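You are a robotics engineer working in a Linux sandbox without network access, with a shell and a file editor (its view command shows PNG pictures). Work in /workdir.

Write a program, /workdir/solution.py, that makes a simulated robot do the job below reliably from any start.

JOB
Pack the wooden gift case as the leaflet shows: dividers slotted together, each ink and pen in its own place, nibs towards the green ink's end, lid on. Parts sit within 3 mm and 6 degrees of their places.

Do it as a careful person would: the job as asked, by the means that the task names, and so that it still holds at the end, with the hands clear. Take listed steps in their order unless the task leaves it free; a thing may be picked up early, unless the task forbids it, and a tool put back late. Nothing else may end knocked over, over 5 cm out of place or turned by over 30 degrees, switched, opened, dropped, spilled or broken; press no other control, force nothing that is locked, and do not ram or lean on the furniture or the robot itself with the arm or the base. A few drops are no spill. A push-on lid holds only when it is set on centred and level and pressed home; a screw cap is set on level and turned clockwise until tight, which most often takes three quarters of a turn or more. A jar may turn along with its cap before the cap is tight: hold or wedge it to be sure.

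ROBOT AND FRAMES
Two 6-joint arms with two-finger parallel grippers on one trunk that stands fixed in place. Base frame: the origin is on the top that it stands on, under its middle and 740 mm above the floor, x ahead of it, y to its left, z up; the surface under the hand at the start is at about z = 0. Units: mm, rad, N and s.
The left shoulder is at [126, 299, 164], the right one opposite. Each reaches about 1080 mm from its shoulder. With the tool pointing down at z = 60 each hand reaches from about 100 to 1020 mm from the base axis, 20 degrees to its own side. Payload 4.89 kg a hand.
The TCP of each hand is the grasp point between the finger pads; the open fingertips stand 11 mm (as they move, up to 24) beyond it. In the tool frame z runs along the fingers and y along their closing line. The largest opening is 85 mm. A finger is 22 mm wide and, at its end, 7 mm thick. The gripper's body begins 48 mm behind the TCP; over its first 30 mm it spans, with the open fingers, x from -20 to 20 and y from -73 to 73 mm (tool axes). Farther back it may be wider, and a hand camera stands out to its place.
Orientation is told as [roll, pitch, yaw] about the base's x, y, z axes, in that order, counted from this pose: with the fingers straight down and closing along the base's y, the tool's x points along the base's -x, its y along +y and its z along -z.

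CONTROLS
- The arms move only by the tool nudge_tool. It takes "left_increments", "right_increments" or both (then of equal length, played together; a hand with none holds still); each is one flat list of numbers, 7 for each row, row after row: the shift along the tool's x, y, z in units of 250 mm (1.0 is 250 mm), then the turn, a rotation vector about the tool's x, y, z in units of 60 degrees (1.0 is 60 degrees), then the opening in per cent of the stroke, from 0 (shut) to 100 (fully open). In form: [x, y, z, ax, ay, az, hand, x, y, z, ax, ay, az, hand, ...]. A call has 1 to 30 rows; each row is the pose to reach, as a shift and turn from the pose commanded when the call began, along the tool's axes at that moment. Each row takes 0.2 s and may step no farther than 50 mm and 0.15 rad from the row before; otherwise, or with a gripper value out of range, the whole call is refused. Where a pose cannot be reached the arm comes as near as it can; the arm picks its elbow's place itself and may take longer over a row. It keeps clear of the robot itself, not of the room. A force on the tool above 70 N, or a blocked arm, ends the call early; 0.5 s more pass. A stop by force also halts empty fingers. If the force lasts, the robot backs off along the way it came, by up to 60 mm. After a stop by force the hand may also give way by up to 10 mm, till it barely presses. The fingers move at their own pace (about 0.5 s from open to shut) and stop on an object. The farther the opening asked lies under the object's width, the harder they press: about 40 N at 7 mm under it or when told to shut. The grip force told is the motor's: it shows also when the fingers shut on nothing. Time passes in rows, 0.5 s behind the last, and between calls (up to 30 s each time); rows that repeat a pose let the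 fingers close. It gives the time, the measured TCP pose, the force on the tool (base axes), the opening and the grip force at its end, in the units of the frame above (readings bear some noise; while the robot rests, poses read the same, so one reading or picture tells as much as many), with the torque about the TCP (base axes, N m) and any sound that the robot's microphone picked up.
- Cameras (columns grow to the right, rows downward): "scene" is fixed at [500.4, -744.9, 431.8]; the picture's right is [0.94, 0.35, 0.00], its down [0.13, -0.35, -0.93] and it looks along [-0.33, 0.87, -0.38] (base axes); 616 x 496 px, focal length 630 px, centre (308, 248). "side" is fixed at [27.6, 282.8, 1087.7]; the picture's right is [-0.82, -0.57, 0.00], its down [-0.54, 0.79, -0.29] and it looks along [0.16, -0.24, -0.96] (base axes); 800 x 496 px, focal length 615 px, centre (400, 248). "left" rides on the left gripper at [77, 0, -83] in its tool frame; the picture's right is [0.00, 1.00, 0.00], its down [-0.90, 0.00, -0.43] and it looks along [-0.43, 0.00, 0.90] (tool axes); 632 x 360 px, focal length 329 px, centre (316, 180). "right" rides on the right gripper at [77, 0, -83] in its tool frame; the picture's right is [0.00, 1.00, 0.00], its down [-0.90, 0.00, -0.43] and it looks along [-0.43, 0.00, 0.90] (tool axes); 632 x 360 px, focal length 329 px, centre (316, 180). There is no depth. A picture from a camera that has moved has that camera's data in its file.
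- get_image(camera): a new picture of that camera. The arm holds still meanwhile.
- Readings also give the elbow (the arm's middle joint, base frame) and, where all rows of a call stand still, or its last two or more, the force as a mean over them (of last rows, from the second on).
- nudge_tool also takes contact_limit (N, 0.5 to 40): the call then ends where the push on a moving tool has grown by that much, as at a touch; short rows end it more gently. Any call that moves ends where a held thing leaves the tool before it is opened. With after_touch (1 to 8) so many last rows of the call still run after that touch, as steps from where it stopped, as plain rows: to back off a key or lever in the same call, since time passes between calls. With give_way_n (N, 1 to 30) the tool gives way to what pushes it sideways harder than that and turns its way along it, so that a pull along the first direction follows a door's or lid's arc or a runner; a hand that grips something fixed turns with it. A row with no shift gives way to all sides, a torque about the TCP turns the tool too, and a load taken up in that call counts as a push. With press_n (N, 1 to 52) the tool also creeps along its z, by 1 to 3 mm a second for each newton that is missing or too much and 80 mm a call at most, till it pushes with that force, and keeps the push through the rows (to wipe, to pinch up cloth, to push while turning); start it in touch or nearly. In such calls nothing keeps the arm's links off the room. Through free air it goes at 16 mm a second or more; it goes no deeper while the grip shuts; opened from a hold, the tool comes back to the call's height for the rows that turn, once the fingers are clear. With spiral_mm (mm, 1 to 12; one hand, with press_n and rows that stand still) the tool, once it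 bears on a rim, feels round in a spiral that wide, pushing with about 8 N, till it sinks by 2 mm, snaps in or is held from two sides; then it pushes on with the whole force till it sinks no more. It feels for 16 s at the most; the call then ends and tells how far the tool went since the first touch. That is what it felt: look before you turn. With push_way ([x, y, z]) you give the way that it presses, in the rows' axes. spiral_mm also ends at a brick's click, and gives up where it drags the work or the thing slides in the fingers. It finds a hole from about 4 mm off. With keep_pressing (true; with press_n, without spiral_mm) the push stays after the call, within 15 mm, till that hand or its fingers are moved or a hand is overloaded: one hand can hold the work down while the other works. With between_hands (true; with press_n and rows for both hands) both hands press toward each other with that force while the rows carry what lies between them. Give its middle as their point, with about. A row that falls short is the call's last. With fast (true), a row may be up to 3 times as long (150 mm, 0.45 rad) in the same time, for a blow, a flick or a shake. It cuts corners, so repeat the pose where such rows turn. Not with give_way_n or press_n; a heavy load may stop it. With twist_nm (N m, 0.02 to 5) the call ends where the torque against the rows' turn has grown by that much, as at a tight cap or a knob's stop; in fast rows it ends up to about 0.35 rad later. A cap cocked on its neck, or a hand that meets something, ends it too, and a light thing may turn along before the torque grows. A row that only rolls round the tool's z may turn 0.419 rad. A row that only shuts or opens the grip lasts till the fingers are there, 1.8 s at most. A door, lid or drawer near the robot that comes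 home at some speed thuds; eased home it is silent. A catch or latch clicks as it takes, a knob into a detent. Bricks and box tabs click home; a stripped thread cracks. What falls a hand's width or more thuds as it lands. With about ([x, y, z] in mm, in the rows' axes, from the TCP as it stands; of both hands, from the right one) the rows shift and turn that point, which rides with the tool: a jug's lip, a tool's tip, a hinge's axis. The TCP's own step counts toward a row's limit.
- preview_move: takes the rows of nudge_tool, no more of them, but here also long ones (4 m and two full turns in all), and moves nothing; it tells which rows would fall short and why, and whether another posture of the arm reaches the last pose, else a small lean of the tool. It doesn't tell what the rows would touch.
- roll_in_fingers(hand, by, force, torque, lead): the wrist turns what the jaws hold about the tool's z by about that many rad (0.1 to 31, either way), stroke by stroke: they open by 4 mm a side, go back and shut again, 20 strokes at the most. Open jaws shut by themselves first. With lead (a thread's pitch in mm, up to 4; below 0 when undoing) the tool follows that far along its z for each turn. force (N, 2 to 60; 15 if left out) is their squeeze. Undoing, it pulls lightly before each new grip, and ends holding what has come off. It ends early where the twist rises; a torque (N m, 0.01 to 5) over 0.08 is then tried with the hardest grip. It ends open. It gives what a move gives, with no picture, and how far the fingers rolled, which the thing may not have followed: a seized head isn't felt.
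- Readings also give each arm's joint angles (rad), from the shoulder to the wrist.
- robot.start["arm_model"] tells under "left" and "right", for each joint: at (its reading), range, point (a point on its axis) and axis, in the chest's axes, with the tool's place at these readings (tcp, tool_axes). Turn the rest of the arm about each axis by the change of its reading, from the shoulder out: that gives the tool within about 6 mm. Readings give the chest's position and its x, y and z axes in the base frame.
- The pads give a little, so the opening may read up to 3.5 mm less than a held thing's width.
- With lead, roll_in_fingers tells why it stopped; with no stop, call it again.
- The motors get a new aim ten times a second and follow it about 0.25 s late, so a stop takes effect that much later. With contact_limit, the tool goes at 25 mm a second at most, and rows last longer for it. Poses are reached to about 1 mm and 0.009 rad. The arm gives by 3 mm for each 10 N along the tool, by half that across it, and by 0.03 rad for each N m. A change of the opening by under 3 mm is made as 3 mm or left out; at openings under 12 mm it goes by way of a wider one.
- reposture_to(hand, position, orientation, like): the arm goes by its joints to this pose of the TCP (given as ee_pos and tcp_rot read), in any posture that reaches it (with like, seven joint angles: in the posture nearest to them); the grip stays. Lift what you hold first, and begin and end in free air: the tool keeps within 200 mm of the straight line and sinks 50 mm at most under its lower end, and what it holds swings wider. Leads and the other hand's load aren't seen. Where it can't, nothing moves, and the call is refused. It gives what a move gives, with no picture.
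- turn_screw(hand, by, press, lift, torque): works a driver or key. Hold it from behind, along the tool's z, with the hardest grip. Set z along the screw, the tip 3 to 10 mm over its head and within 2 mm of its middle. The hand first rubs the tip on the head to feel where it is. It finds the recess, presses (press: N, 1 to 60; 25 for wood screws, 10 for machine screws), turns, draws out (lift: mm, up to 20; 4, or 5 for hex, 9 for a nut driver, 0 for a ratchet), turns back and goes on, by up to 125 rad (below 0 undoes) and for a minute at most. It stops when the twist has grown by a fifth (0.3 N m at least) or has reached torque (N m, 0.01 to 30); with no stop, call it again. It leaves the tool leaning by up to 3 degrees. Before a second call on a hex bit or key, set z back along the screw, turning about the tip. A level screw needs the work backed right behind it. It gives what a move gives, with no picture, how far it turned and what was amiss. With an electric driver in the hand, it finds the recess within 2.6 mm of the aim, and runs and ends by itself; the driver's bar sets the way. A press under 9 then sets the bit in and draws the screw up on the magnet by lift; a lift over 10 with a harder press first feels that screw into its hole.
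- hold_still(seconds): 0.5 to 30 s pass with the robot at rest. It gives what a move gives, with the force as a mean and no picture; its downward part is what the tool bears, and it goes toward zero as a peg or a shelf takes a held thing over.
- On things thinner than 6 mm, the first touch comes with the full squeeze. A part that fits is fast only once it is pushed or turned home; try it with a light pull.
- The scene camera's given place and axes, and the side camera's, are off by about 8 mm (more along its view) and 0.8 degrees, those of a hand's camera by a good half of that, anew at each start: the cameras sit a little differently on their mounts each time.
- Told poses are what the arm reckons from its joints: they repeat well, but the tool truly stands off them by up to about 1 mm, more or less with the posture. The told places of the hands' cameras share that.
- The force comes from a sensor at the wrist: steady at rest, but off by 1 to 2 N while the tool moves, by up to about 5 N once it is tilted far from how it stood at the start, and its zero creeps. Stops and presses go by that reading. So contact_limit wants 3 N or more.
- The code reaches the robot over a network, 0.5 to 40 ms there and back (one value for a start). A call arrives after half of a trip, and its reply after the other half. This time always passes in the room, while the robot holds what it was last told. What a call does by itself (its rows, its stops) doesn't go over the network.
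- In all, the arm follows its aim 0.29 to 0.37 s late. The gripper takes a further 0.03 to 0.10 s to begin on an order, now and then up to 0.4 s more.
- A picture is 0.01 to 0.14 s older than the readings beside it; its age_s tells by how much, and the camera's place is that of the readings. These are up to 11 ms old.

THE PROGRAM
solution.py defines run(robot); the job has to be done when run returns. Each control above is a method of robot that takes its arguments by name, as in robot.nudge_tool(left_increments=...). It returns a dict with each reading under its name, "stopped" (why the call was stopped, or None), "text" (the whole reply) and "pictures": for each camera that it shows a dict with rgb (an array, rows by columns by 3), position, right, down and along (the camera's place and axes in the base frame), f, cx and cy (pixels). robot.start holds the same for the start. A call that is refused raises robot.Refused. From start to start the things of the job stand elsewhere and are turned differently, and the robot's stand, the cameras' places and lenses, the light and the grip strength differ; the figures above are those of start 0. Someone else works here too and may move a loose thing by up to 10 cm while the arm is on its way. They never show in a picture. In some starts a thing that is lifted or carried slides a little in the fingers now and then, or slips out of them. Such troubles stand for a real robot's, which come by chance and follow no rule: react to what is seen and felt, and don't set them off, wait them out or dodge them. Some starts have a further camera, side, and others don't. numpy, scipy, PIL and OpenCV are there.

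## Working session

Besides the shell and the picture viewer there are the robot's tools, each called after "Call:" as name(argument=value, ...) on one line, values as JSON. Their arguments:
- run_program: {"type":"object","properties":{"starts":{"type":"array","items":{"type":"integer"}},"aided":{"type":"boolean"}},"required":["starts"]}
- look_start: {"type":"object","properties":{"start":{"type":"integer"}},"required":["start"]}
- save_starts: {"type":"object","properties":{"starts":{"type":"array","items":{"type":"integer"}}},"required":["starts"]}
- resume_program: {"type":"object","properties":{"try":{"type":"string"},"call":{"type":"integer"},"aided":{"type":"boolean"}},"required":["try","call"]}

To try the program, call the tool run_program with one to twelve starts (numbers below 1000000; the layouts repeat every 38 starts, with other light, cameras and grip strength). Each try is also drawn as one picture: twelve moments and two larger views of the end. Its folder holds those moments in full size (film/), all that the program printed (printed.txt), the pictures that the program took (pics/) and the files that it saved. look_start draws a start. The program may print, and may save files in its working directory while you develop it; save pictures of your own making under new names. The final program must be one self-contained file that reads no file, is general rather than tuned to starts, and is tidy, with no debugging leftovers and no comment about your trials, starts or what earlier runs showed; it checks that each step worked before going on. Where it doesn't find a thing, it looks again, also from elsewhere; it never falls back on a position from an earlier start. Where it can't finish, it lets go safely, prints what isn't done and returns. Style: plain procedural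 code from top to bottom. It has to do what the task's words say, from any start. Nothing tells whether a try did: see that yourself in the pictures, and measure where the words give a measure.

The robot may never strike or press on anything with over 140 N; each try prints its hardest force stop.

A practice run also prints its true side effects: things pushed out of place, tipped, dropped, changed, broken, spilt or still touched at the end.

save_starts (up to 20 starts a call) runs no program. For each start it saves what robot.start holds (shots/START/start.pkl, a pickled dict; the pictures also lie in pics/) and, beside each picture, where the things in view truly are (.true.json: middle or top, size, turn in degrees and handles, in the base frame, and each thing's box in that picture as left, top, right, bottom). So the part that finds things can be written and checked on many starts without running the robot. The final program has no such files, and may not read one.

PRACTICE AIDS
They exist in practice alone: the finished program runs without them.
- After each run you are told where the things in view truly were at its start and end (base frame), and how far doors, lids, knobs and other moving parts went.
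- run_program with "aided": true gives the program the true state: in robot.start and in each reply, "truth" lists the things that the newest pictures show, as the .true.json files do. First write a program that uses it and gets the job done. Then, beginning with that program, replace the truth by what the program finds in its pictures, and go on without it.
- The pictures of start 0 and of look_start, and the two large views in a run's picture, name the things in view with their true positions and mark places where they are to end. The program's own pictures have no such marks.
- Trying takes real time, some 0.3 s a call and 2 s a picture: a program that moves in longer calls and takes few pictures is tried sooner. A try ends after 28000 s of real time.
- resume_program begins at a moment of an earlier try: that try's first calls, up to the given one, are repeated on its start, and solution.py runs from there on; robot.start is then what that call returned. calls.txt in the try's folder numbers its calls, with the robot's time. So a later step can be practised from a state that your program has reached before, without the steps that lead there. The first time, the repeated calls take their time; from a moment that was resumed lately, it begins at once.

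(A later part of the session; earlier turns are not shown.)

```bash
cd /workdir && cat dev/p2_move.py dev/p5_plan.py
```

```text
# ---------------------------------------------------------------- moving

DETOURS = sorted((vec(bulge, swing, rise + 120 * abs(lean), yaw, lean, 0) for bulge in (0, 50, -50, 120, -120, 220)
                  for swing in (0, 0.3, -0.3)
                  for rise in (0, 60, 170) for yaw in (0, 0.5, -0.5) for lean in (0, 0.3, -0.3)),
                 key=lambda detour: np.linalg.norm(detour * [1, 400, 1.3, 200, 400, 0]))[:260]


def read(hand, name):
    return np.array(now.reading[f"{hand}_{name}"], float)


def tool_pose(hand):
    return read(hand, "ee_pos"), Rotation.from_euler("xyz", read(hand, "tcp_rot")).as_matrix() @ FINGERS_DOWN


def other_hand(hand):
    return HANDS[1 - HANDS.index(hand)]


def idle_balls(hand):
    """Balls round the arm that is not this hand's."""
    other = other_hand(hand)
    return all_balls(arm_shape(other, *tool_pose(other)))


def as_rows(origin, poses, opening):
    rows, turn = [], np.zeros(3)
    for position, axes in poses:
        short_way = turn_between(origin[1], axes)
        long_way = short_way * (1 - 2 * np.pi / (np.linalg.norm(short_way) + 1e-9))
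        turn = long_way if np.linalg.norm(turn) > 2 and turn @ short_way < 0 else short_way
        rows += [*(origin[1].T @ (position - origin[0]) / 250), *(turn / (np.pi / 3)), np.clip(opening / 0.85, 0, 100)]
    return [float(value) for value in rows]


def nearest_on(path, reached):
    """The pose along a path that lies nearest to the reached one."""
    poses = [pose for first, second in zip(path, path[1:]) for pose in line(first, second, 0.2)]
    return min(poses, key=lambda pose: np.linalg.norm(pose[0] - reached[0]))


def play(hand, poses, **options):
    """Runs the hand through these poses, a row each, and tells why it was stopped, if it was."""
    for first in range(0, len(poses), 22):
        path = [now.aim[hand]] + poses[first:first + 22]
        rows = as_rows(path[0], path[1:], now.opening[hand])
        now.reading = now.robot.nudge_tool(**{hand + "_increments": rows}, **options)
        stopped = now.reading["stopped"] or ("out of reach" if "out of reach" in now.reading["text"] else None)
        now.aim[hand] = path[-1]
        if stopped == "out of reach":
            now.refused[hand].append(arm_shape(hand, *tool_pose(hand)).joints)
        if stopped:
            now.aim[hand] = nearest_on(path, tool_pose(hand)) if "as was asked" in stopped else tool_pose(hand)
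        if stopped and "left the tool" in stopped:
            now.reading = now.robot.hold_still(seconds=0.6)     # the fingers have yet to close on nothing
        if now.load[hand] is not None and read(hand, "gripper_width") < 1:
            now.load[hand], now.lost_at = None, tool_pose(hand)[0]
            raise Slipped("it slipped out of the fingers")
        if stopped:
            return stopped
    return None


def mend_aim(hand):
    """The arm stops up to half a step of its drives off its aim; any more than that is a fault of the reckoning."""
    (position, axes), reached = now.aim[hand], tool_pose(hand)
    shift, turn = reached[0] - position, turn_between(axes, reached[1])
    now.aim[hand] = (position + shift - 0.85 * shift.clip(-0.6, 0.6),
                     axes @ turned(turn - 0.85 * turn.clip(-0.005, 0.005)))


def line(start, goal, step=40.0):
    turn = turn_between(start[1], goal[1])
    count = int(max(np.linalg.norm(goal[0] - start[0]) / step, np.linalg.norm(turn) / 0.12)) + 1
    return [(start[0] + (goal[0] - start[0]) * k / count, start[1] @ turned(turn * k / count))
            for k in range(1, count + 1)]


def glide(hand, poses):
    """A move through free air that ends at rest."""
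    stopped = play(hand, poses + poses[-1:] * 2)
    if stopped:
        raise Trouble(f"the {hand} arm was stopped on its way ({stopped})")
    mend_aim(hand)


def go(hand, position, axes=None, step=40.0):
    start = now.aim[hand]
    glide(hand, line(start, (position, start[1] if axes is None else axes), step))


def set_jaws(hand, opening):
    now.opening[hand] = opening
    play(hand, [now.aim[hand]] * 3)
    return float(read(hand, "gripper_width"))


def feel_way(hand, waypoints, step, limit):
    """Moves through the waypoints until the push has grown by limit. Tells how far above the last one it ended."""
    poses = [pose for start, goal in zip([now.aim[hand]] + waypoints, waypoints) for pose in line(start, goal, step)]
    play(hand, poses + poses[-1:], contact_limit=limit)
    return tool_pose(hand)[0][2] - waypoints[-1][0][2]


def raised(pose, height):
    return pose[0] + height * UP, pose[1]


def round_the_base(hand, position, axes):
    """A pose as the wrist's distance and bearing from the arm's base, height, unwrapped yaw, lean and sway."""
    shape = arm_shape(hand, position, axes)
    wrist = position - HAND_LENGTH * axes[:, 2] - ARM_BASE[hand]
    yaw, lean, sway = tool_angles(axes)
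    near = shape.heading + SIDE[hand] * shape.joints[5]
    return vec(np.hypot(*wrist[:2]), np.arctan2(wrist[1], wrist[0]), position[2], near + wrap(yaw - near), lean, sway)


def arc(hand, first, last, detour, count):
    """Poses that swing round the arm's base, with a detour that is widest near the middle."""
    poses = []
    for share in np.arange(1, count + 1) / count:
        radius, bearing, height, *angles = first + share * (last - first) + np.sin(np.pi * share) * detour
        axes = tool_axes(*angles)
        position = ARM_BASE[hand] + radius * vec(np.cos(bearing), np.sin(bearing), 0) + HAND_LENGTH * axes[:, 2]
        poses.append((vec(position[0], position[1], height), axes))
    return poses


def reachable(hand, poses):
    """Asks the robot whether it can pass through these poses, and remembers the first one that it cannot."""
    poses = poses[::-(len(poses) // 30 + 1)][::-1]
    rows = as_rows(now.aim[hand], poses, now.opening[hand])
    short = re.search(r"row (\d+):", now.robot.preview_move(**{hand + "_increments": rows})["text"])
    if short:
        now.refused[hand].append(arm_shape(hand, *poses[int(short.group(1)) - 1]).joints)
    return not short


def route(hand, goal, idle):
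    """Rows of a free way to a raised pose, or None."""
    start = now.aim[hand]
    first, last = round_the_base(hand, *start), round_the_base(hand, *goal)
    at_start, at_goal = rooms(hand, *start, idle), rooms(hand, *goal, idle)
    for detour in DETOURS:
        wanted = np.minimum(10.0, np.minimum(at_start, at_goal) - 2)
        if np.any(at_goal[:-1] < np.minimum(at_start[:-1], 0) - 8):
            break
        if all(np.all(rooms(hand, *pose, idle) >= wanted) for pose in arc(hand, first, last, detour, 20)):
            count, worst = 0, 2
            while worst > 1:
                count = int(count * worst) + 1
                poses = [start] + arc(hand, first, last, detour, count)
                worst = max(max(np.linalg.norm(b[0] - a[0]) / 44, np.linalg.norm(turn_between(a[1], b[1])) / 0.135)
                            for a, b in zip(poses, poses[1:]))
            if reachable(hand, poses[1:]):
                return poses[1:]
            at_goal = rooms(hand, *goal, idle)
    return None


def try_travel(hand, position, axes):
    poses = None if arm_shape(hand, position, axes) is None else route(hand, (position, axes), idle_balls(hand))
    if poses is not None:
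        now.parked[hand] = None
        glide(hand, poses)
    return poses is not None


def travel(hand, position, axes):
    if not try_travel(hand, position, axes):
        raise Trouble(f"no free way for the {hand} arm")


def begin(robot):
    now.robot, now.reading, now.tall_things, now.mount_fault = robot, robot.start, NOTHING, {}
    now.load, now.low_things = dict.fromkeys(HANDS), LOW_THINGS
    now.bounds, now.busy, now.parked = vec(900, 1100), "left", dict.fromkeys(HANDS)
    now.refused, now.lost_at = {hand: [] for hand in HANDS}, None
    now.aim = {hand: tool_pose(hand) for hand in HANDS}
    now.opening = {hand: 85.0 for hand in HANDS}


# ---------------------------------------------------------------- choosing poses

PARK_HEADINGS = (1.2, 0.5, 1.6, 2.25, 2.7)
ROUND_ABOUT = np.radians([0, 30, -30, 60, -60, 90, -90, 120, -120, 150, -150, 180])
HOVER = 78.0            # things are carried this far above where they stand


def park_pose(hand, heading):
    """The arm folded close to its base; heading counts outward from straight ahead."""
    bearing = SIDE[hand] * (heading - np.arcsin(WRIST_OFFSET / 230))
    position = ARM_BASE[hand] * [1, 1, 0] + vec(230 * np.cos(bearing), 230 * np.sin(bearing), 320)
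    return position, tool_axes(SIDE[hand] * heading)


def parks(hand):
    poses = {heading: park_pose(hand, heading) for heading in PARK_HEADINGS}
    return {heading: all_balls(arm_shape(hand, *pose))
            for heading, pose in poses.items() if clearance(hand, *pose) > 10}


def park(hand, headings=PARK_HEADINGS):
    """Folds the arm at the first of these headings that it has a free way to, and tells whether there was one."""
    if now.parked[hand] in headings:
        return True
    rise(hand)
    for heading in headings:
        if try_travel(hand, *park_pose(hand, heading)):
            now.parked[hand] = heading
            return True
    return False


def take_turn(hand, heading=PARK_HEADINGS[0]):
    """Gets the other arm out of this hand's way."""
    other = other_hand(hand)
    if not (park(other, [heading]) or park(hand, PARK_HEADINGS[:3]) and park(other, [heading])):
        raise Trouble(f"the {other} arm cannot make way")
    now.busy, now.parked[hand] = hand, None


def rise(hand, height=125.0):
    position = now.aim[hand][0]
    if position[2] < height - 5:
        go(hand, position + (height - position[2]) * UP)


def ease(hand, pose, idle, rises=(0.0,)):
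    """The room at a pose and above it, and a mark that also prefers an untwisted wrist."""
    room = min(clearance(hand, pose[0] + up * UP, pose[1], idle) for up in rises)
    return room, min(room, 25) - (3 * abs(arm_shape(hand, *pose).joints[5]) if room > -150 else 0)


def view_pose(target, distance, yaw, slant, aside=0.0):
    axes = tool_axes(yaw, 0.447 - slant)
    return target - axes @ (CAMERA_AXES @ vec(aside, 0, distance) + CAMERA_AT), axes


def look_at(hand, target, distance, slant=0.15, yaws=None, aside=0.0):
    """Takes a picture of target from the nearest side that the arm can go to; None if there is none."""
    idle = idle_balls(hand)
    if yaws is None:
        yaws = tool_angles(now.aim[hand][1])[0] + ROUND_ABOUT
    for more_slant in (0, 0.25, -0.3):
        for yaw in yaws:
            pose = view_pose(target, distance, yaw, slant + more_slant, aside)
            if pose[0][2] > 95 and clearance(hand, *pose, idle) > 8:
                rise(hand)
                if try_travel(hand, *pose):
                    return take_picture(hand)
    return None


def best_viewer(target, distance, hands=HANDS):
    """Makes room for the hand that has the freest view of target, and tells which it is."""
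    poses = [view_pose(target, distance, yaw, 0.15) for yaw in ROUND_ABOUT]
    options = []
    for hand in hands:
        for heading, idle in parks(other_hand(hand)).items():
            views = min(sum(clearance(hand, *pose, idle) > 8 for pose in poses), 9)
            handy = 3 * (hand == now.busy) + (heading == now.parked[other_hand(hand)]) - 0.1 * heading
            options.append((views + handy - 9 * (clearance(hand, *poses[0]) < -150), hand, heading))
    _, hand, heading = max(options)
    take_turn(hand, heading)
    return hand


def grip(along, middle, lowest, lean, yaw=0.0):
    """An item's frame as the hand sees it, when pinched at (along, 0, middle) with the fingertips down to lowest."""
    axes = tool_axes(yaw, lean)
    beyond = (middle - lowest - 11 * abs(np.sin(lean))) / np.cos(lean)
    return -axes.T @ (vec(along, 0, middle) + (beyond - TIP_REACH) * axes[:, 2]), axes.T


def tool_for(held, frame):
    """The tool's pose at which a held item has this frame."""
    axes = frame[1] @ held[1].T
    return frame[0] - axes @ held[0], axes


def held_as(hand, frame):
    position, axes = tool_pose(hand)
    return (frame[0] - position) @ axes, axes.T @ frame[1]


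def frame_of(hand, held):
    position, axes = tool_pose(hand)
    return position + axes @ held[0], axes @ held[1]


def choose_move(grips, sources, goals, hands=HANDS):
    """The best hand and grip, and where the other arm is to park. Sources and goals list equivalent frames."""
    options = [(cost + (hand != now.busy) + 0.6 * (heading != now.parked[other_hand(hand)]) + 0.3 * heading,
                hand, heading, idle, held)
               for hand in hands for heading, idle in parks(other_hand(hand)).items() for cost, held in grips]
    best = Record(cost=np.inf)
    for cost, hand, heading, idle, held in sorted(options, key=lambda option: option[0]):
        chosen, room = [], 25.0
        for frames in (sources, goals):
            if cost + (25 - room) / 4 < best.cost and room > 2:
                marks = [ease(hand, tool_for(held, frame), idle, (0, HOVER)) for frame in frames]
                index = int(np.argmax([mark for _, mark in marks]))
                chosen, room = chosen + [index], min(room, marks[index][0])
        if len(chosen) == 2 and cost + (25 - room) / 4 < best.cost and room > 2:
            best = Record(cost=cost + (25 - room) / 4, hand=hand, heading=heading, held=held, source=chosen[0],
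                          goal=chosen[1])
    return best


def plan_move(grips, sources, goals):
    """Chooses hand and grip for a move and gets the other arm out of the way."""
    plan = choose_move(grips, sources, goals)
    if plan.cost == np.inf:
        raise Trouble("neither hand can make this move")
    take_turn(plan.hand, plan.heading)
    return plan
```

```bash
cd /workdir && python3 - <<'E'
from PIL import Image
import glob
fs=sorted(glob.glob('runs/059_start164/pics/*.png'))
fs=[f for f in fs if int(f.split('/')[-1][:3])>=440]
print([f.split('/')[-1] for f in fs])
sel=fs[:12]
W=Image.new('RGB',(632*3,360*4))
for i,f in enumerate(sel):
    W.paste(Image.open(f).resize((632,360)),((i%3)*632,(i//3)*360))
W.save('view/a.png')
E
```

```text
['441_left.png', '445_left.png', '448_left.png', '456_left.png', '459_left.png', '463_left.png', '465_left.png', '472_left.png', '475_left.png', '484_left.png', '488_left.png', '490_left.png', '500_left.png', '503_left.png', '507_left.png', '510_left.png', '513_left.png', '516_left.png', '519_left.png', '522_left.png', '525_left.png', '528_left.png', '531_left.png', '534_left.png', '537_left.png', '540_left.png', '543_left.png', '546_left.png', '549_left.png', '552_left.png', '556_left.png', '559_left.png', '562_left.png']
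```

View /workdir/view/a.png

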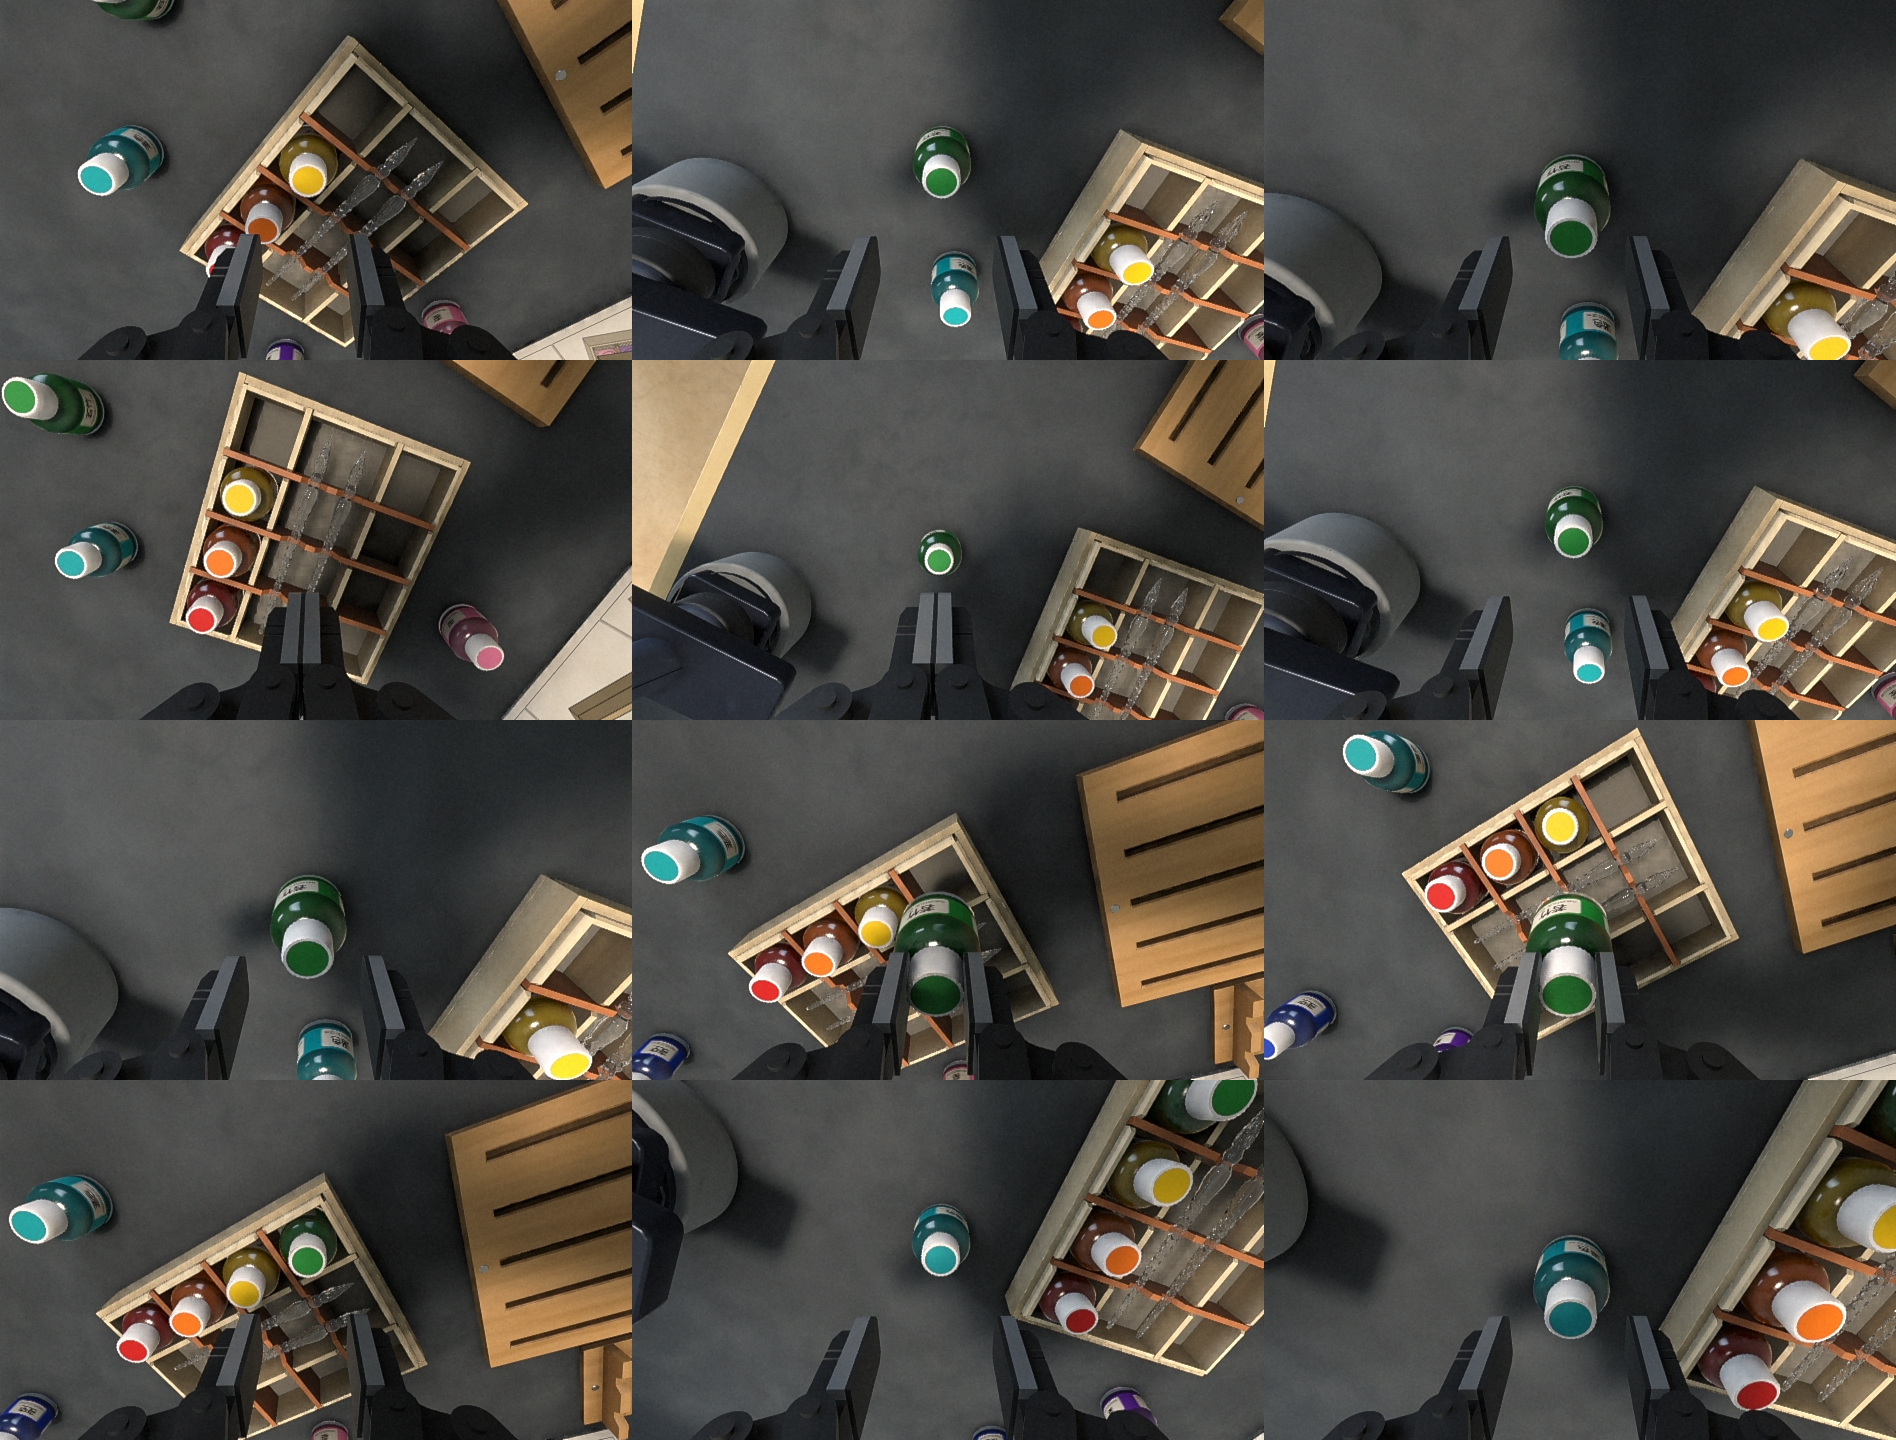

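```bash
cd /workdir && python3 - <<'E'
from PIL import Image
import glob
fs=sorted(glob.glob('runs/059_start164/pics/*.png'))
fs=[f for f in fs if int(f.split('/')[-1][:3])>=500]
sel=fs[:4]
W=Image.new('RGB',(948*2,540*2))
for i,f in enumerate(sel):
    W.paste(Image.open(f).resize((948,540),Image.LANCZOS),((i%2)*948,(i//2)*540))
W.save('view/a.png')
E
sed -n 484,505p runs/059_start164/calls.txt
```

```text
484 667.7 s preview_move
485 669.1 s nudge_tool
486 669.2 s get_image
487 669.7 s preview_move
488 671.4 s nudge_tool
489 671.4 s get_image
490 671.5 s preview_move
491 672.9 s nudge_tool
492 673.0 s get_image
493 674.5 s preview_move
494 675.9 s nudge_tool
495 676.0 s get_image
496 676.5 s preview_move
497 678.1 s nudge_tool
498 678.1 s get_image
499 678.2 s preview_move
500 679.7 s nudge_tool
501 679.7 s get_image
502 681.2 s preview_move
503 682.6 s nudge_tool
504 682.7 s get_image
505 683.2 s preview_move
```

View /workdir/view/a.png

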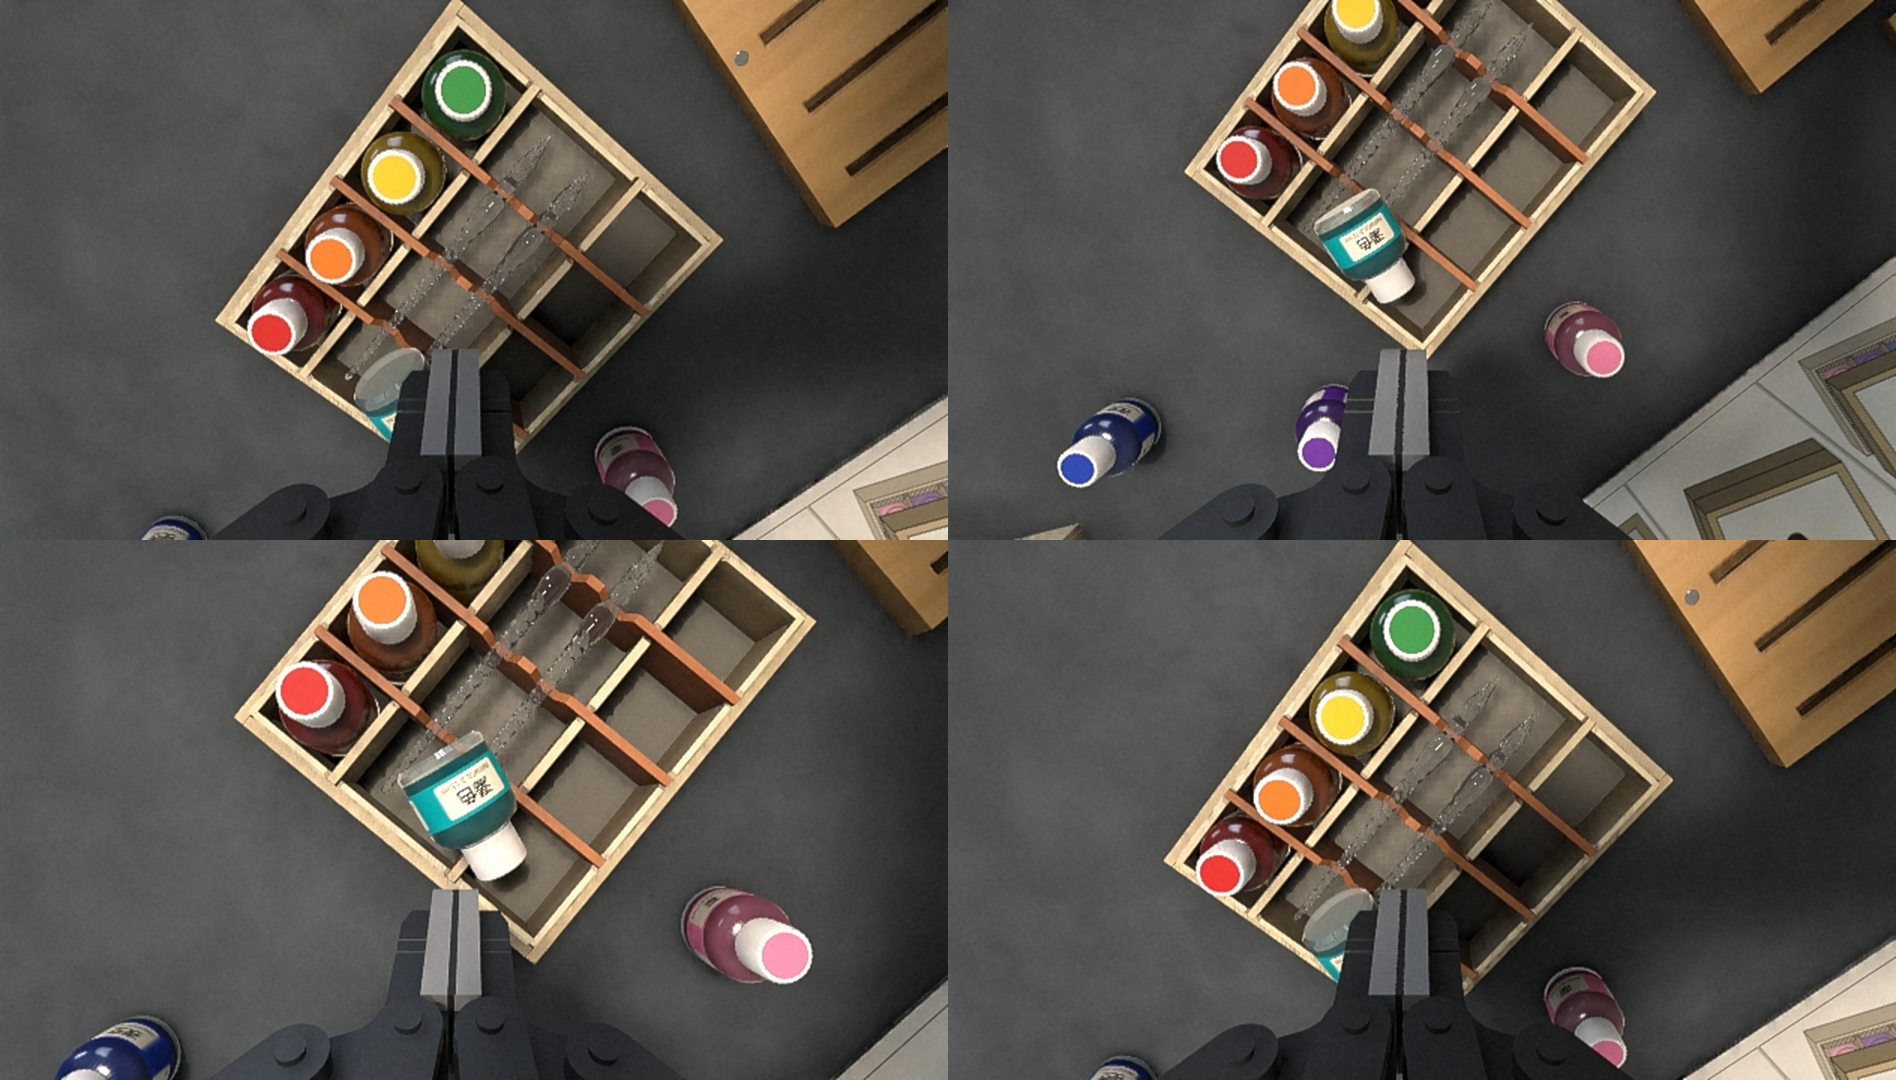

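```bash
cd /workdir && cat dev/p6_survey.py; sed -n 1,307p dev/p4_find.py
```

```text
# ---------------------------------------------------------------- looking round

RACKED_TOP, SLOTS = 33.0, (-80, -40, 0, 40, 80)
STATIONS = {"left": ((330, 330, 0.3), (330, 60, 0.0), (240, 100, 0.55), (260, -80, 0.3)),
            "right": ((350, -560, 0.7), (330, -380, 0.05), (280, -400, 0.3), (250, -120, 0.3), (200, -120, 0.6))}
CASE_VIEWS = ((0, 280, 0.1, 0), (-1.5, 260, 0.1, 70), (-2.3, 210, 0.05, 0), (-0.7, 300, 0.3, -90),
              (0, 200, 0.2, 0), (0.7, 300, 0.3, 90), (1.5, 260, 0.1, -70), (2.3, 210, 0.25, 0))


def look_round(hand, shift=(0, 0)):
    """Pictures of this hand's side of the table from high above."""
    take_turn(hand)
    rise(hand)
    pictures = []
    for x, y, lean in STATIONS[hand]:
        axes = tool_axes(0, lean)
        pose = vec(x + shift[0], y + shift[1], 430) - axes @ CAMERA_AT, axes
        if clearance(hand, *pose, idle_balls(hand)) > 8 and try_travel(hand, *pose):
            pictures.append(take_picture(hand))
    return pictures


def without(picture, low, high, frame):
    """The picture with a block that has this frame masked out."""
    masked = Record(**vars(picture))
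    masked.free = picture.free.copy()
    outline = project(picture, corners(low, high) @ frame[1].T + frame[0])
    cv2.fillConvexPoly(masked.free, cv2.convexHull(np.clip(outline, -3000, 3000).astype(np.int32)), 0)
    return masked


def frame_at(place, x=0.0, y=0.0, z=0.0, yaw=0.0):
    return to_base(place, vec(x, y, z)), about_z(place[2] + yaw)


def without_box(picture, box, place, margin=8.0):
    return without(picture, np.append(-box.half - margin, 0), np.append(box.half + margin, box.top), frame_at(place))


def leaflet_balls(pictures):
    """Balls that cover the leaflet, a white board that leans back from a straight foot line."""
    middle, half, pitch = vec(620, 0, 0), vec(200, 480), 4.0
    pictures = [without_box(without_box(picture, CASE, now.case, 20), LID, now.lid, 20) for picture in pictures]

    def strips(paleness, brightness, length):
        white = 0
        for picture in pictures:
            pale = picture.rgb.min(axis=2) > paleness * picture.rgb.max(axis=2)
            bright = picture.grey > brightness * np.percentile(picture.grey, 25)
            white = np.maximum(white, level_view(picture, (pale & bright) * picture.free, middle, 0, half, pitch))
        white = cv2.morphologyEx(white, cv2.MORPH_CLOSE, np.ones((4, 4)))
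        return cv2.morphologyEx(white, cv2.MORPH_OPEN, np.ones((length, 3)))

    wide = np.flatnonzero(strips(0.8, 2.2, 20).sum(axis=0) * pitch > 180)
    if len(wide) == 0:
        return NOTHING
    foot = wide[0] * pitch + middle[0] - half[0]
    along_foot = strips(0.6, 1.7, 10)[:, wide[0]:wide[0] + 10]      # here its shaded parts count too
    span = np.flatnonzero(along_foot.any(axis=1)) * pitch + middle[1] - half[1]
    return np.vstack([balls(vec(foot + 16, y, 0), vec(foot + 166, y, 235), 25, 10)
                      for y in np.linspace(span[0] + 10, span[-1] - 10, int(np.ptp(span) / 30) + 2)])


def calibrate(hand):
    """Finds how this hand's camera sits on its mount, from the case's rim seen from several sides."""
    target = np.append(now.case[:2], CASE.top)
    best_viewer(target, 250, [hand])
    heading = np.arctan2(*(target - ARM_BASE[hand])[1::-1]) + SIDE[hand] * 0.3
    pictures = []
    for turn, distance, slant, aside in CASE_VIEWS:
        picture = look_at(hand, target, distance, slant, heading + turn + vec(0, 0.3, -0.3), aside)
        if picture is not None:
            pictures.append(picture)
    if len(pictures) < 3:
        raise Trouble(f"the {hand} camera cannot see the case from enough sides")
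    places = [now.case] + [find_box([picture], CASE) for picture in pictures[:3]]
    fits = [fit_box(pictures, CASE, place, (10, 6, 3, 2, 2), mount_too=True) for place in places if place is not None]
    fit = max(fits, key=lambda fit: fit.share)
    if fit.share < 0.8:
        raise Trouble(f"the {hand} camera could not be measured against the case")
    now.mount_fault[hand], now.case = fit.fault, nearest_turn(fit.place, now.case)


def nearest_turn(place, earlier):
    """A box is the same after a half turn: keeps the yaw that it had before."""
    return vec(place[0], place[1], earlier[2] + wrap(place[2] - earlier[2], np.pi))


def search(box, pictures, hands, known=()):
    """Finds a box in these pictures, else in new ones from other places."""
    for hand, shift in [(None, None)] + [(hand, shift) for shift in ((70, 60), (-30, -70)) for hand in hands]:
        if hand is not None:
            pictures = look_round(hand, shift)
        for other in known:
            pictures = [without_box(picture, *other) for picture in pictures]
        place = find_box(pictures, box)
        if place is not None:
            return place
    raise Trouble(f"the {box.name} was not found")


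def track(picture, box, earlier):
    """A box's place in a picture, at or near where it was before; None if it is not seen well."""
    fit = refit_box([picture], box, earlier)
    if fit.share < 0.8 or fit.cover == 0:
        fits = [refit_box([picture], box, fit_box([picture], box, guess).place) for guess in box_guesses(picture, box)
                if np.hypot(*(guess - earlier)[:2]) < 150]
        fit = max([fit] + fits, key=lambda fit: fit.share * fit.cover)
    return nearest_turn(fit.place, earlier) if fit.share > 0.65 and fit.cover > 0.3 else None


def look_for(hand, box, earlier, hide=lambda picture: picture, yaw=None, spot=0.0, slant=0.25, nearest=240):
    """Measures a box from above a spot on its y axis, from ever higher and from other sides until it shows well."""
    yaw = tool_angles(now.aim[hand][1])[0] if yaw is None else yaw
    for distance, turn in ((nearest, 0), (330, 0), (420, 0.8), (330, -1.6)):
        picture = look_at(hand, to_base(earlier, vec(0, spot, box.top)), distance, slant, yaw + turn + ROUND_ABOUT)
        place = None if picture is None else track(hide(picture), box, earlier)
        if place is not None and np.hypot(*(place - earlier)[:2]) < 30:
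            return place, picture
        earlier = earlier if place is None else place
    raise Trouble(f"the {box.name} is not where it was")


def measure_rest(hand):
    """Measures the pen rest with the rack masked out, since a corner of the rack looks much like it."""
    now.rest, _ = look_for(hand, REST, now.rest, lambda picture: without_box(picture, RACK, now.rack, 4), slant=0.05)
    now.rest[2] += np.pi * (to_local(now.rest, frame_at(now.rack)[0])[1] < 0)       # its y points to the rack


def note_inks(pictures):
    """Notes where each bottle outside the case stands, from the picture that sees it most nearly from above."""
    sightings = [(np.hypot(*(cap.middle - picture.position)[:2]), cap)
                 for picture in pictures for cap in find_caps(picture)
                 if np.any(np.abs(to_local(now.case, cap.middle)[:2]) > CASE.half + 8)]
    for _, cap in sorted(sightings, key=lambda sighting: -sighting[0]):
        now.inks[ink_of(cap)] = cap.middle
    return {ink_of(cap) for _, cap in sightings}


def sort_rack(picture):
    """Which slots of the rack hold which dividers: the long ones are paler than the rack, the notched ones redder."""
    def greenness(across, height):
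        points = [to_base(now.rack, vec(along, across, height)) for along in np.linspace(-70, 70, 40)]
        colour = colour_at(picture, np.array(points))
        return colour[1] / colour[0]

    rack = np.nanmedian([greenness(across, RACK.top) for across in (-94, -60, -20, 20, 60, 94)])
    shades = {across: greenness(across, RACKED_TOP) / rack for across in SLOTS}
    say(np.array(list(shades.values())))
    order = sorted(shades, key=shades.get)
    return {"long": sorted(order[3:]), "notched": sorted(order[:3])}


def survey(again):
    for hand in HANDS:
        rise(hand, 340)
    right, left = (look_round(hand, (30 * again, -40 * again)) for hand in ("right", "left"))
    now.case = search(CASE, left + right, HANDS)
    now.rack = search(RACK, left, HANDS)
    known = [(RACK, now.rack), (CASE, now.case)]
    now.rest, now.lid = search(REST, left, ["left"], known), search(LID, right + left, HANDS[::-1], known)
    now.bounds = vec(now.rack[0] + 440, now.rack[1] + 570)
    now.tall_things = leaflet_balls(left)
    for hand in HANDS:
        calibrate(hand)
    now.tall_things, now.inks = leaflet_balls(left), {}     # the same pictures now tell places more exactly
    note_inks(right + left)
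    take_turn("left")
    now.rack, picture = look_for("left", RACK, now.rack)
    now.slots, now.racked = sort_rack(picture), set(SLOTS)
    measure_rest("left")

# ---------------------------------------------------------------- finding things

MOUNT_FIRMNESS = np.array([0.2, 0.2, 0.12, 90, 90, 90])
EDGE_BIAS = 0.22        # blur shifts a bright edge outward by this many pixels
CASE = Record(name="case", half=vec(95, 83), top=29.0, blueness=(0.7, 1.2), knob=(0.9, 1.1))
WALL, LINER, LINER_TOP = 5.0, 4.0, 35.0
LID = Record(name="lid", half=vec(95, 83), top=34.0, blueness=(0.75, 1.6), knob=(0.3, 0.78))
RACK = Record(name="divider rack", half=vec(110, 100), top=12.0, blueness=(0.2, 0.68), knob=(0, 9))
REST = Record(name="pen rest", half=vec(69.6, 49.6), top=6.0, blueness=(0.2, 0.68), knob=(0, 9))


def level_view(picture, image, place, height, half, pitch):
    """The image laid out on a level plane round place; columns run along the place's x and rows along its y."""
    position, axes = camera_pose(picture)
    count = 2 * np.round(np.array(half) / pitch).astype(int) + 1
    frame = about_z(place[2]) * pitch
    first = vec(place[0], place[1], height) - frame[:, :2] @ (count // 2)
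    lens = np.array([[picture.f, 0, picture.centre[0]], [0, picture.f, picture.centre[1]], [0, 0, 1]])
    warp = lens @ axes.T @ np.column_stack([frame[:, 0], frame[:, 1], first - position])
    return cv2.warpPerspective(image, warp, (int(count[0]), int(count[1])),
                               flags=cv2.INTER_LINEAR | cv2.WARP_INVERSE_MAP)


def to_base(place, point):
    return point @ about_z(place[2]).T + vec(place[0], place[1], 0)


def to_local(place, point):
    return (point - vec(place[0], place[1], 0)) @ about_z(place[2])


def below(picture):
    """The place on the table at the picture's middle."""
    return np.append(on_level(picture, picture.centre, 0.0)[:2], 0.0)


def box_guesses(picture, box, count=4):
    """Places where the outline of a bright box of this size stands out from the dark table."""
    pitch, cells = 3.0, 140
    brightness = cv2.GaussianBlur(np.log(picture.grey + 12), (0, 0), 0.8)
    free = cv2.erode(picture.free, np.ones((9, 9), np.uint8), borderValue=0).astype(np.float32)
    along = np.arange(-cells, cells + 1) * pitch
    guesses = []
    for yaw in np.radians(np.arange(0, 180, 4)):
        place = below(picture) + [0, 0, yaw]
        eye = to_local(place, camera_pose(picture)[0])
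        views = [[level_view(picture, image, place, height, (along[-1],) * 2, pitch) for image in (brightness, free)]
                 for height in (box.top, 0.0)]
        score = 0
        for axis in (0, 1):
            rises = [np.gradient(view, axis=1 - axis) * (seen > 0.99) for view, seen in views]
            for sign in (-1, 1):
                faces_eye = (sign * (eye[axis] - along) > 0).reshape((1, -1) if axis == 0 else (-1, 1))
                step = np.clip(-sign * np.where(faces_eye, rises[1], rises[0]) * 5 - 0.2, 0, 1)
                length = int(2 * box.half[1 - axis] / pitch) | 1
                side = cv2.blur(step, (1, length) if axis == 0 else (length, 1))
                side = np.roll(side, -sign * round(box.half[axis] / pitch), 1 - axis)
                score = score + np.sqrt(np.maximum(side, 0) + 0.05)
        for _ in range(count):
            row, column = np.unravel_index(np.argmax(score), score.shape)
            guesses.append((score[row, column], np.append(to_base(place, vec(along[column], along[row], 0))[:2], yaw)))
            score[max(row - 20, 0):row + 20, max(column - 20, 0):column + 20] = 0
    kept = []
    for _, place in sorted(guesses, key=lambda guess: -guess[0]):
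        if all(np.hypot(*(place - other)[:2]) > 40 or abs(wrap(place[2] - other[2], np.pi)) > 0.5 for other in kept):
            kept.append(place)
    return kept[:count]


def box_outline(picture, box, place):
    """The edges that a box shows against the table, in its own frame. The case also shows its liner's inner edge."""
    eye = to_local(place, camera_pose(picture)[0])
    edges = []
    for axis in (0, 1):
        for sign in (-1, 1):
            outward, half = sign * np.eye(3)[axis], box.half[axis]
            slant = (half - eye @ outward) / (eye[2] - box.top)     # above 0 where the outer face is hidden
            lines = [(0, box.top * (slant > 0), -outward)] if box is not CASE or 0 < slant < 0.75 else []
            if box is CASE:
                lines += [(WALL + LINER, LINER_TOP, outward)] + [(WALL, LINER_TOP, -outward)] * int(slant > 0.95)
            for inset, height, bright in lines:
                middle = outward * (half - inset) + height * UP
                lengthwise = np.eye(3)[1 - axis] * (box.half[1 - axis] - inset - 3)
                edges.append(edge(middle - lengthwise, middle + lengthwise, bright))
    return np.vstack(edges)


def slide_box(pictures, box, place, reach):
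    """Slides a box along its x and then its y, by up to reach, to where its edges show the most contrast."""
    shifts = np.arange(-reach, reach + 0.1, 0.5)
    for axis in (0, 1):
        way, marks = about_z(place[2])[:, axis], 0
        for picture in pictures:
            outline = box_outline(picture, box, place)
            edges = placed(place, outline[outline[:, 2, axis] != 0])
            dark, bright = (project(picture, edges[:, 0] + side * edges[:, 2] + shifts[:, None, None] * way)
                            for side in (-1, 1))
            rise = np.log((sample(picture.grey, bright) + 12) / (sample(picture.grey, dark) + 12))
            marks = marks + (rise.clip(-0.2, 0.6) * in_sight(picture, dark) * in_sight(picture, bright)).sum(axis=1)
        place = place + shifts[np.argmax(marks - 1e-6 * np.abs(shifts))] * way
    return place


def fit_box(pictures, box, place, reaches=(8, 4, 2, 2), mount_too=False):
    """Fits a box's outline in the pictures, and if asked the camera's mount. Tells what share of the outline agrees."""
    values = np.append(place, now.mount_fault.get(pictures[0].hand, np.zeros(6))) if mount_too else place
    firmness = np.append([0.01, 0.01, 0.5], MOUNT_FIRMNESS)[:len(values)]
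    for reach in reaches:
        outlines = [box_outline(picture, box, values) for picture in pictures]
        hits = [find_edges(picture, placed(values, outline), reach, fault=values[3:] if mount_too else None)
                for picture, outline in zip(pictures, outlines)]
        used = np.vstack([outline[hit.found] for outline, hit in zip(outlines, hits)])
        trust = np.where(used[:, 0, 2] > 0, 1.0, 0.3)

        def misfit(tried):
            fault = tried[3:] if mount_too else None
            return trust * np.concatenate([misses(picture, hit, to_base(tried, outline[:, 0]), fault) - EDGE_BIAS
                                           for picture, hit, outline in zip(pictures, hits, outlines)])

        values = solve(misfit, values, values * (np.arange(len(values)) < 3), firmness, max(0.3, reach / 4 - 0.2))
    good = np.abs(misfit(values) / trust) < 0.9
    firm = np.abs(used[good, 2, :2]).sum(axis=0).min() >= 15
    return Record(place=values[:3], fault=values[3:], share=good.sum() / max(sum(hit.visible.sum() for hit in hits), 1),
                  cover=firm * good.sum() / sum(len(outline) for outline in outlines))


def refit_box(pictures, box, earlier):
    """Fits a box that stands within a few mm of where it stood before."""
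    return fit_box(pictures, box, slide_box(pictures, box, earlier, 8), (3, 2, 2))


def colour_at(picture, points):
    """The median colour that the picture shows at these points; NaN if they are hardly seen."""
    pixels = project(picture, points)
    colours = sample(picture.rgb, pixels[None])[0][in_sight(picture, pixels)]
    return np.median(colours, axis=0) if len(colours) > len(points) / 4 else np.full(3, np.nan)


def looks_like(picture, box, place):
    """Tells the boxes apart: the racks are more orange than the table, and the lid has a brown knob in its middle."""
    spread = np.array([[x, y, 0] for x in np.linspace(-0.7, 0.7, 11) for y in np.linspace(-0.7, 0.7, 11)])
    outline = placed(place, box_outline(picture, LID if box is CASE else box, place))
    inner, table, knob = (np.divide(*colour_at(picture, points)[[2, 0]] + 1) for points in (
        to_base(place, spread * np.append(box.half, 0) + 8 * UP), outline[:, 0] - 6 * outline[:, 2],
        to_base(place, 5 * CIRCLE + (box.top + 10) * UP)))
    return box.blueness[0] < inner / table < box.blueness[1] and box.knob[0] < knob / inner < box.knob[1]


def find_box(pictures, box):
    """The box's place from pictures that may show it anywhere, or None. Sightings that agree support each other."""
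    sightings, best = [], (0.35, None)
    for picture in pictures:
        fits = [fit_box([picture], box, guess, mount_too=picture.hand not in now.mount_fault)
                for guess in box_guesses(picture, box)]
        sightings += [(fit.share * fit.cover, fit.place, picture) for fit in fits
                      if fit.share * fit.cover > 0.35 and looks_like(picture, box, fit.place)]
        for score, place, seen_in in sightings:
            support = [other[0]
                       for other in sightings if np.hypot(*(other[1] - place)[:2]) < 20 and other[2] is not seen_in]
            best = max(best, (score + 0.5 * max(support, default=0), place), key=lambda found: found[0])
        if best[0] > 1.15:
            break
    return best[1]


PEN_SHAPE = np.array([[-79, 0.5], [-77, 2.0], [-40, 2.8], [0, 3.2], [15, 3.3], [21, 3.6], [31, 5.2], [36, 5.4],
                      [41, 4.6], [44, 2.8], [49, 3.8], [54, 3.4], [60, 4.2], [66, 3.5], [73, 2.0], [79.5, 0.3]])
PEN_PITCH = 0.4


def pen_pattern():
    """Weights that reward glints and rims along a glass pen's outline and calm just outside it."""
    across, along = np.mgrid[-25:26, -213:214] * PEN_PITCH
    radius = np.interp(along, *PEN_SHAPE.T)
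    outside = np.hypot(np.maximum(np.abs(across) - radius, 0), np.maximum(np.abs(along) - 79, 0))
    rim = (outside < 0.3) * (0.25 + (np.abs(across) > radius - 1.3))
    calm = ((outside > 0.9) & (outside < 3.5)) * 1.0
    rim[along < -74] *= 3
    calm[(along < -79.5) & (np.abs(across) < 2.5)] = 3
    return (rim / rim.sum() - calm / calm.sum()).astype(np.float32)


def glassiness(picture, place, height, half):
    """A level view of how much each spot differs from its neighbours across the pen's way."""
    view = level_view(picture, np.log(picture.rgb + 15), place, height, half, PEN_PITCH)
    seen = level_view(picture, cv2.erode(picture.free, np.ones((5, 5)), borderValue=0), place, height, half, PEN_PITCH)
    view = cv2.GaussianBlur(view, (0, 0), sigmaX=1.2, sigmaY=0.5)
    rims = np.sqrt(np.abs(np.gradient(view, axis=0)).max(axis=2).clip(0.008, 0.1))
    hue = view[..., 2] - view[..., 0]
    body = np.sqrt(np.abs(hue - median_filter(hue, (61, 1), mode="reflect")).clip(0.02, 0.2))
    marks = rims + 0.4 * body
    return np.where(seen, marks - np.median(marks), 0).astype(np.float32)


def find_pen(pictures, place, height, reach, turns):
    """A mark for the best match of a pen within reach (along, across) of place, and its middle and its nib's way."""
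    pattern, best = pen_pattern(), (0.0, place)
    half = (np.array(pattern.shape[::-1]) // 2) * PEN_PITCH + reach
    view = np.mean([glassiness(picture, place, height, half + [3, 22]) for picture in pictures], axis=0)
    middle, size = np.array(view.shape[::-1]) // 2, 2 * np.round(half / PEN_PITCH).astype(int) + 1
    for turn in turns:
        spin = about_z(turn)[:2, :2]
        warp = np.column_stack([spin, middle - spin @ (size // 2)])
        spun = cv2.warpAffine(view, warp, size.tolist(), flags=cv2.WARP_INVERSE_MAP | cv2.INTER_LINEAR)
        marks = cv2.matchTemplate(spun, pattern, cv2.TM_CCORR)
        row, column = np.unravel_index(np.argmax(marks), marks.shape)
        if marks[row, column] > best[0]:
            shift = (vec(column, row) - np.array(marks.shape[::-1]) // 2) * PEN_PITCH
            best = marks[row, column], np.append(to_base(place, np.append(spin @ shift, 0))[:2], place[2] + turn)
    return best


CAP_TOP, DISC_RADIUS, BOTTLE_RADIUS = 52.0, 8.75, 18.5


def fit_cap(picture, middle, reach=3):
    """Fits the coloured disc on a bottle's white cap, at a known height. Gives its middle and colour, or None."""
    white = cv2.GaussianBlur(picture.rgb.min(axis=2), (0, 0), 0.5)
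    for reach in (reach, 1.5):
        edges = np.stack([middle + DISC_RADIUS * CIRCLE, np.cross(UP, CIRCLE), CIRCLE], axis=1)
        hits = find_edges(picture, edges, reach, white)
        if hits.found.sum() < 16:
            return None

        def misfit(tried):
            return misses(picture, hits, vec(tried[0], tried[1], middle[2]) + tried[2] * CIRCLE)

        likely = vec(middle[0], middle[1], DISC_RADIUS)
        fit = solve(misfit, likely, likely, vec(0.01, 0.01, 0.3), 0.6, rounds=3)
        middle = vec(fit[0], fit[1], middle[2])
    if (np.abs(misfit(fit)) < 0.8).sum() < 15 or abs(fit[2] - DISC_RADIUS) > 1.3:
        return None
    disc, ring = (colour_at(picture, middle + radius * CIRCLE) for radius in (4.5, fit[2] + 1.0))
    return Record(middle=middle, colour=disc / ring.max())


def find_caps(picture, height=CAP_TOP):
    """Every upright bottle's cap that the picture shows."""
    place, pitch = below(picture), max(0.6, (camera_pose(picture)[0][2] - height) / 400)
    half = vec(340, 520) * pitch
    view = level_view(picture, picture.rgb * picture.free[..., None], place, height, half, pitch)
    white = view.min(axis=2)
    tint = 1 - (white + 10) / (view.max(axis=2) + 10)

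    def around(image, radius, every):
        return np.array([np.roll(image, np.round(radius / pitch * way[:2]).astype(int), (1, 0))
                         for way in CIRCLE[::every]])

    ring = np.median(around(cv2.dilate(white, np.ones((3, 3))), DISC_RADIUS + 1, 2), axis=0)
    ring_tint = np.sort(around(cv2.erode(tint, np.ones((3, 3))), DISC_RADIUS + 1, 2), axis=0)[-2]
    marks = np.minimum((ring - around(white, 5.5, 3).max(axis=0)) / (ring + 30),
                       around(tint, 5.5, 3).min(axis=0) - ring_tint)
    marks = cv2.GaussianBlur(marks, (0, 0), 1.0)
    caps = []
    for row, column in np.argwhere((marks > 0.08) & (marks == cv2.dilate(marks, np.ones((21, 21))))):
        shift = (vec(column, row) - np.array(marks.shape[::-1]) // 2) * pitch
        cap = fit_cap(picture, vec(*(place[:2] + shift), height))
        if cap is not None:
            caps.append(cap)
    return caps


INK_HUES = {"red": 1, "orange": 24, "yellow": 49, "green": 130, "teal": 182, "blue": 228, "purple": 270, "pink": 334}


def saturation_of(ink):
    return 0.4 if ink == "pink" else 0.72


def ink_of(cap):
    hue, saturation, _ = cv2.cvtColor(cap.colour.astype(np.float32)[None, None], cv2.COLOR_RGB2HSV)[0, 0]
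    misfits = {ink: abs(wrap(hue - INK_HUES[ink], 360)) + 60 * abs(saturation - saturation_of(ink)) for ink in INK_HUES}
    return min(misfits, key=misfits.get)


DIVIDER_HEIGHT = 29.0
DIVIDERS = {"long": Record(half=89.5, cuts=[(x, 7.5) for x in (-44, 0, 44)], liner=76),
            "notched": Record(half=77.5, cuts=[(x, -7.5) for x in (-32, 32)], liner=88)}


def wood_image(picture, kind):
    """An image in which this kind of divider is brighter than both the rack and the table."""
    red, green, blue = np.moveaxis(cv2.GaussianBlur(picture.rgb, (0, 0), 0.7) + 12, 2, 0)
    return green * blue / red if kind == "long" else 100 * (red / green) ** 2.5


def top_image(picture, kind):
    """An image in which a standing divider's lit top stands out from its own sides as well."""
    return np.log(wood_image(picture, kind)) + np.log(picture.grey + 12) * (kind == "notched")


def divider_shift(picture, kind, frame):
    """How far a divider stands along its slot from this frame; None unless its top and both of its ends show."""
    half, image = DIVIDERS[kind].half, top_image(picture, kind)

    def tones(along, across):
        pixels = project(picture, frame[0] + along[:, None, None] * frame[1][:, 0] + across[:, None] * frame[1][:, 1])
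        return np.where(in_sight(picture, pixels), sample(image, pixels), np.nan).mean(axis=1)

    shifts, top = np.arange(half - 92.5, 92.6 - half, 0.1), vec(-1, 0, 1)
    steps = [tones(shifts + side * (half - 1), top) - tones(shifts + side * (half + 1), top) for side in (-1, 1)]
    marks = np.sqrt(np.nan_to_num(steps).clip(0, None).prod(axis=0))
    along = np.linspace(-60, 60, 30)
    standing_out = np.median(np.nan_to_num(tones(along, top) - tones(along, vec(-14, 14))))
    say("ends", float(marks.max()), float(standing_out))
    return shifts[marks > 0.8 * marks.max()].mean() if marks.max() > 0.15 and standing_out > -0.15 else None
```

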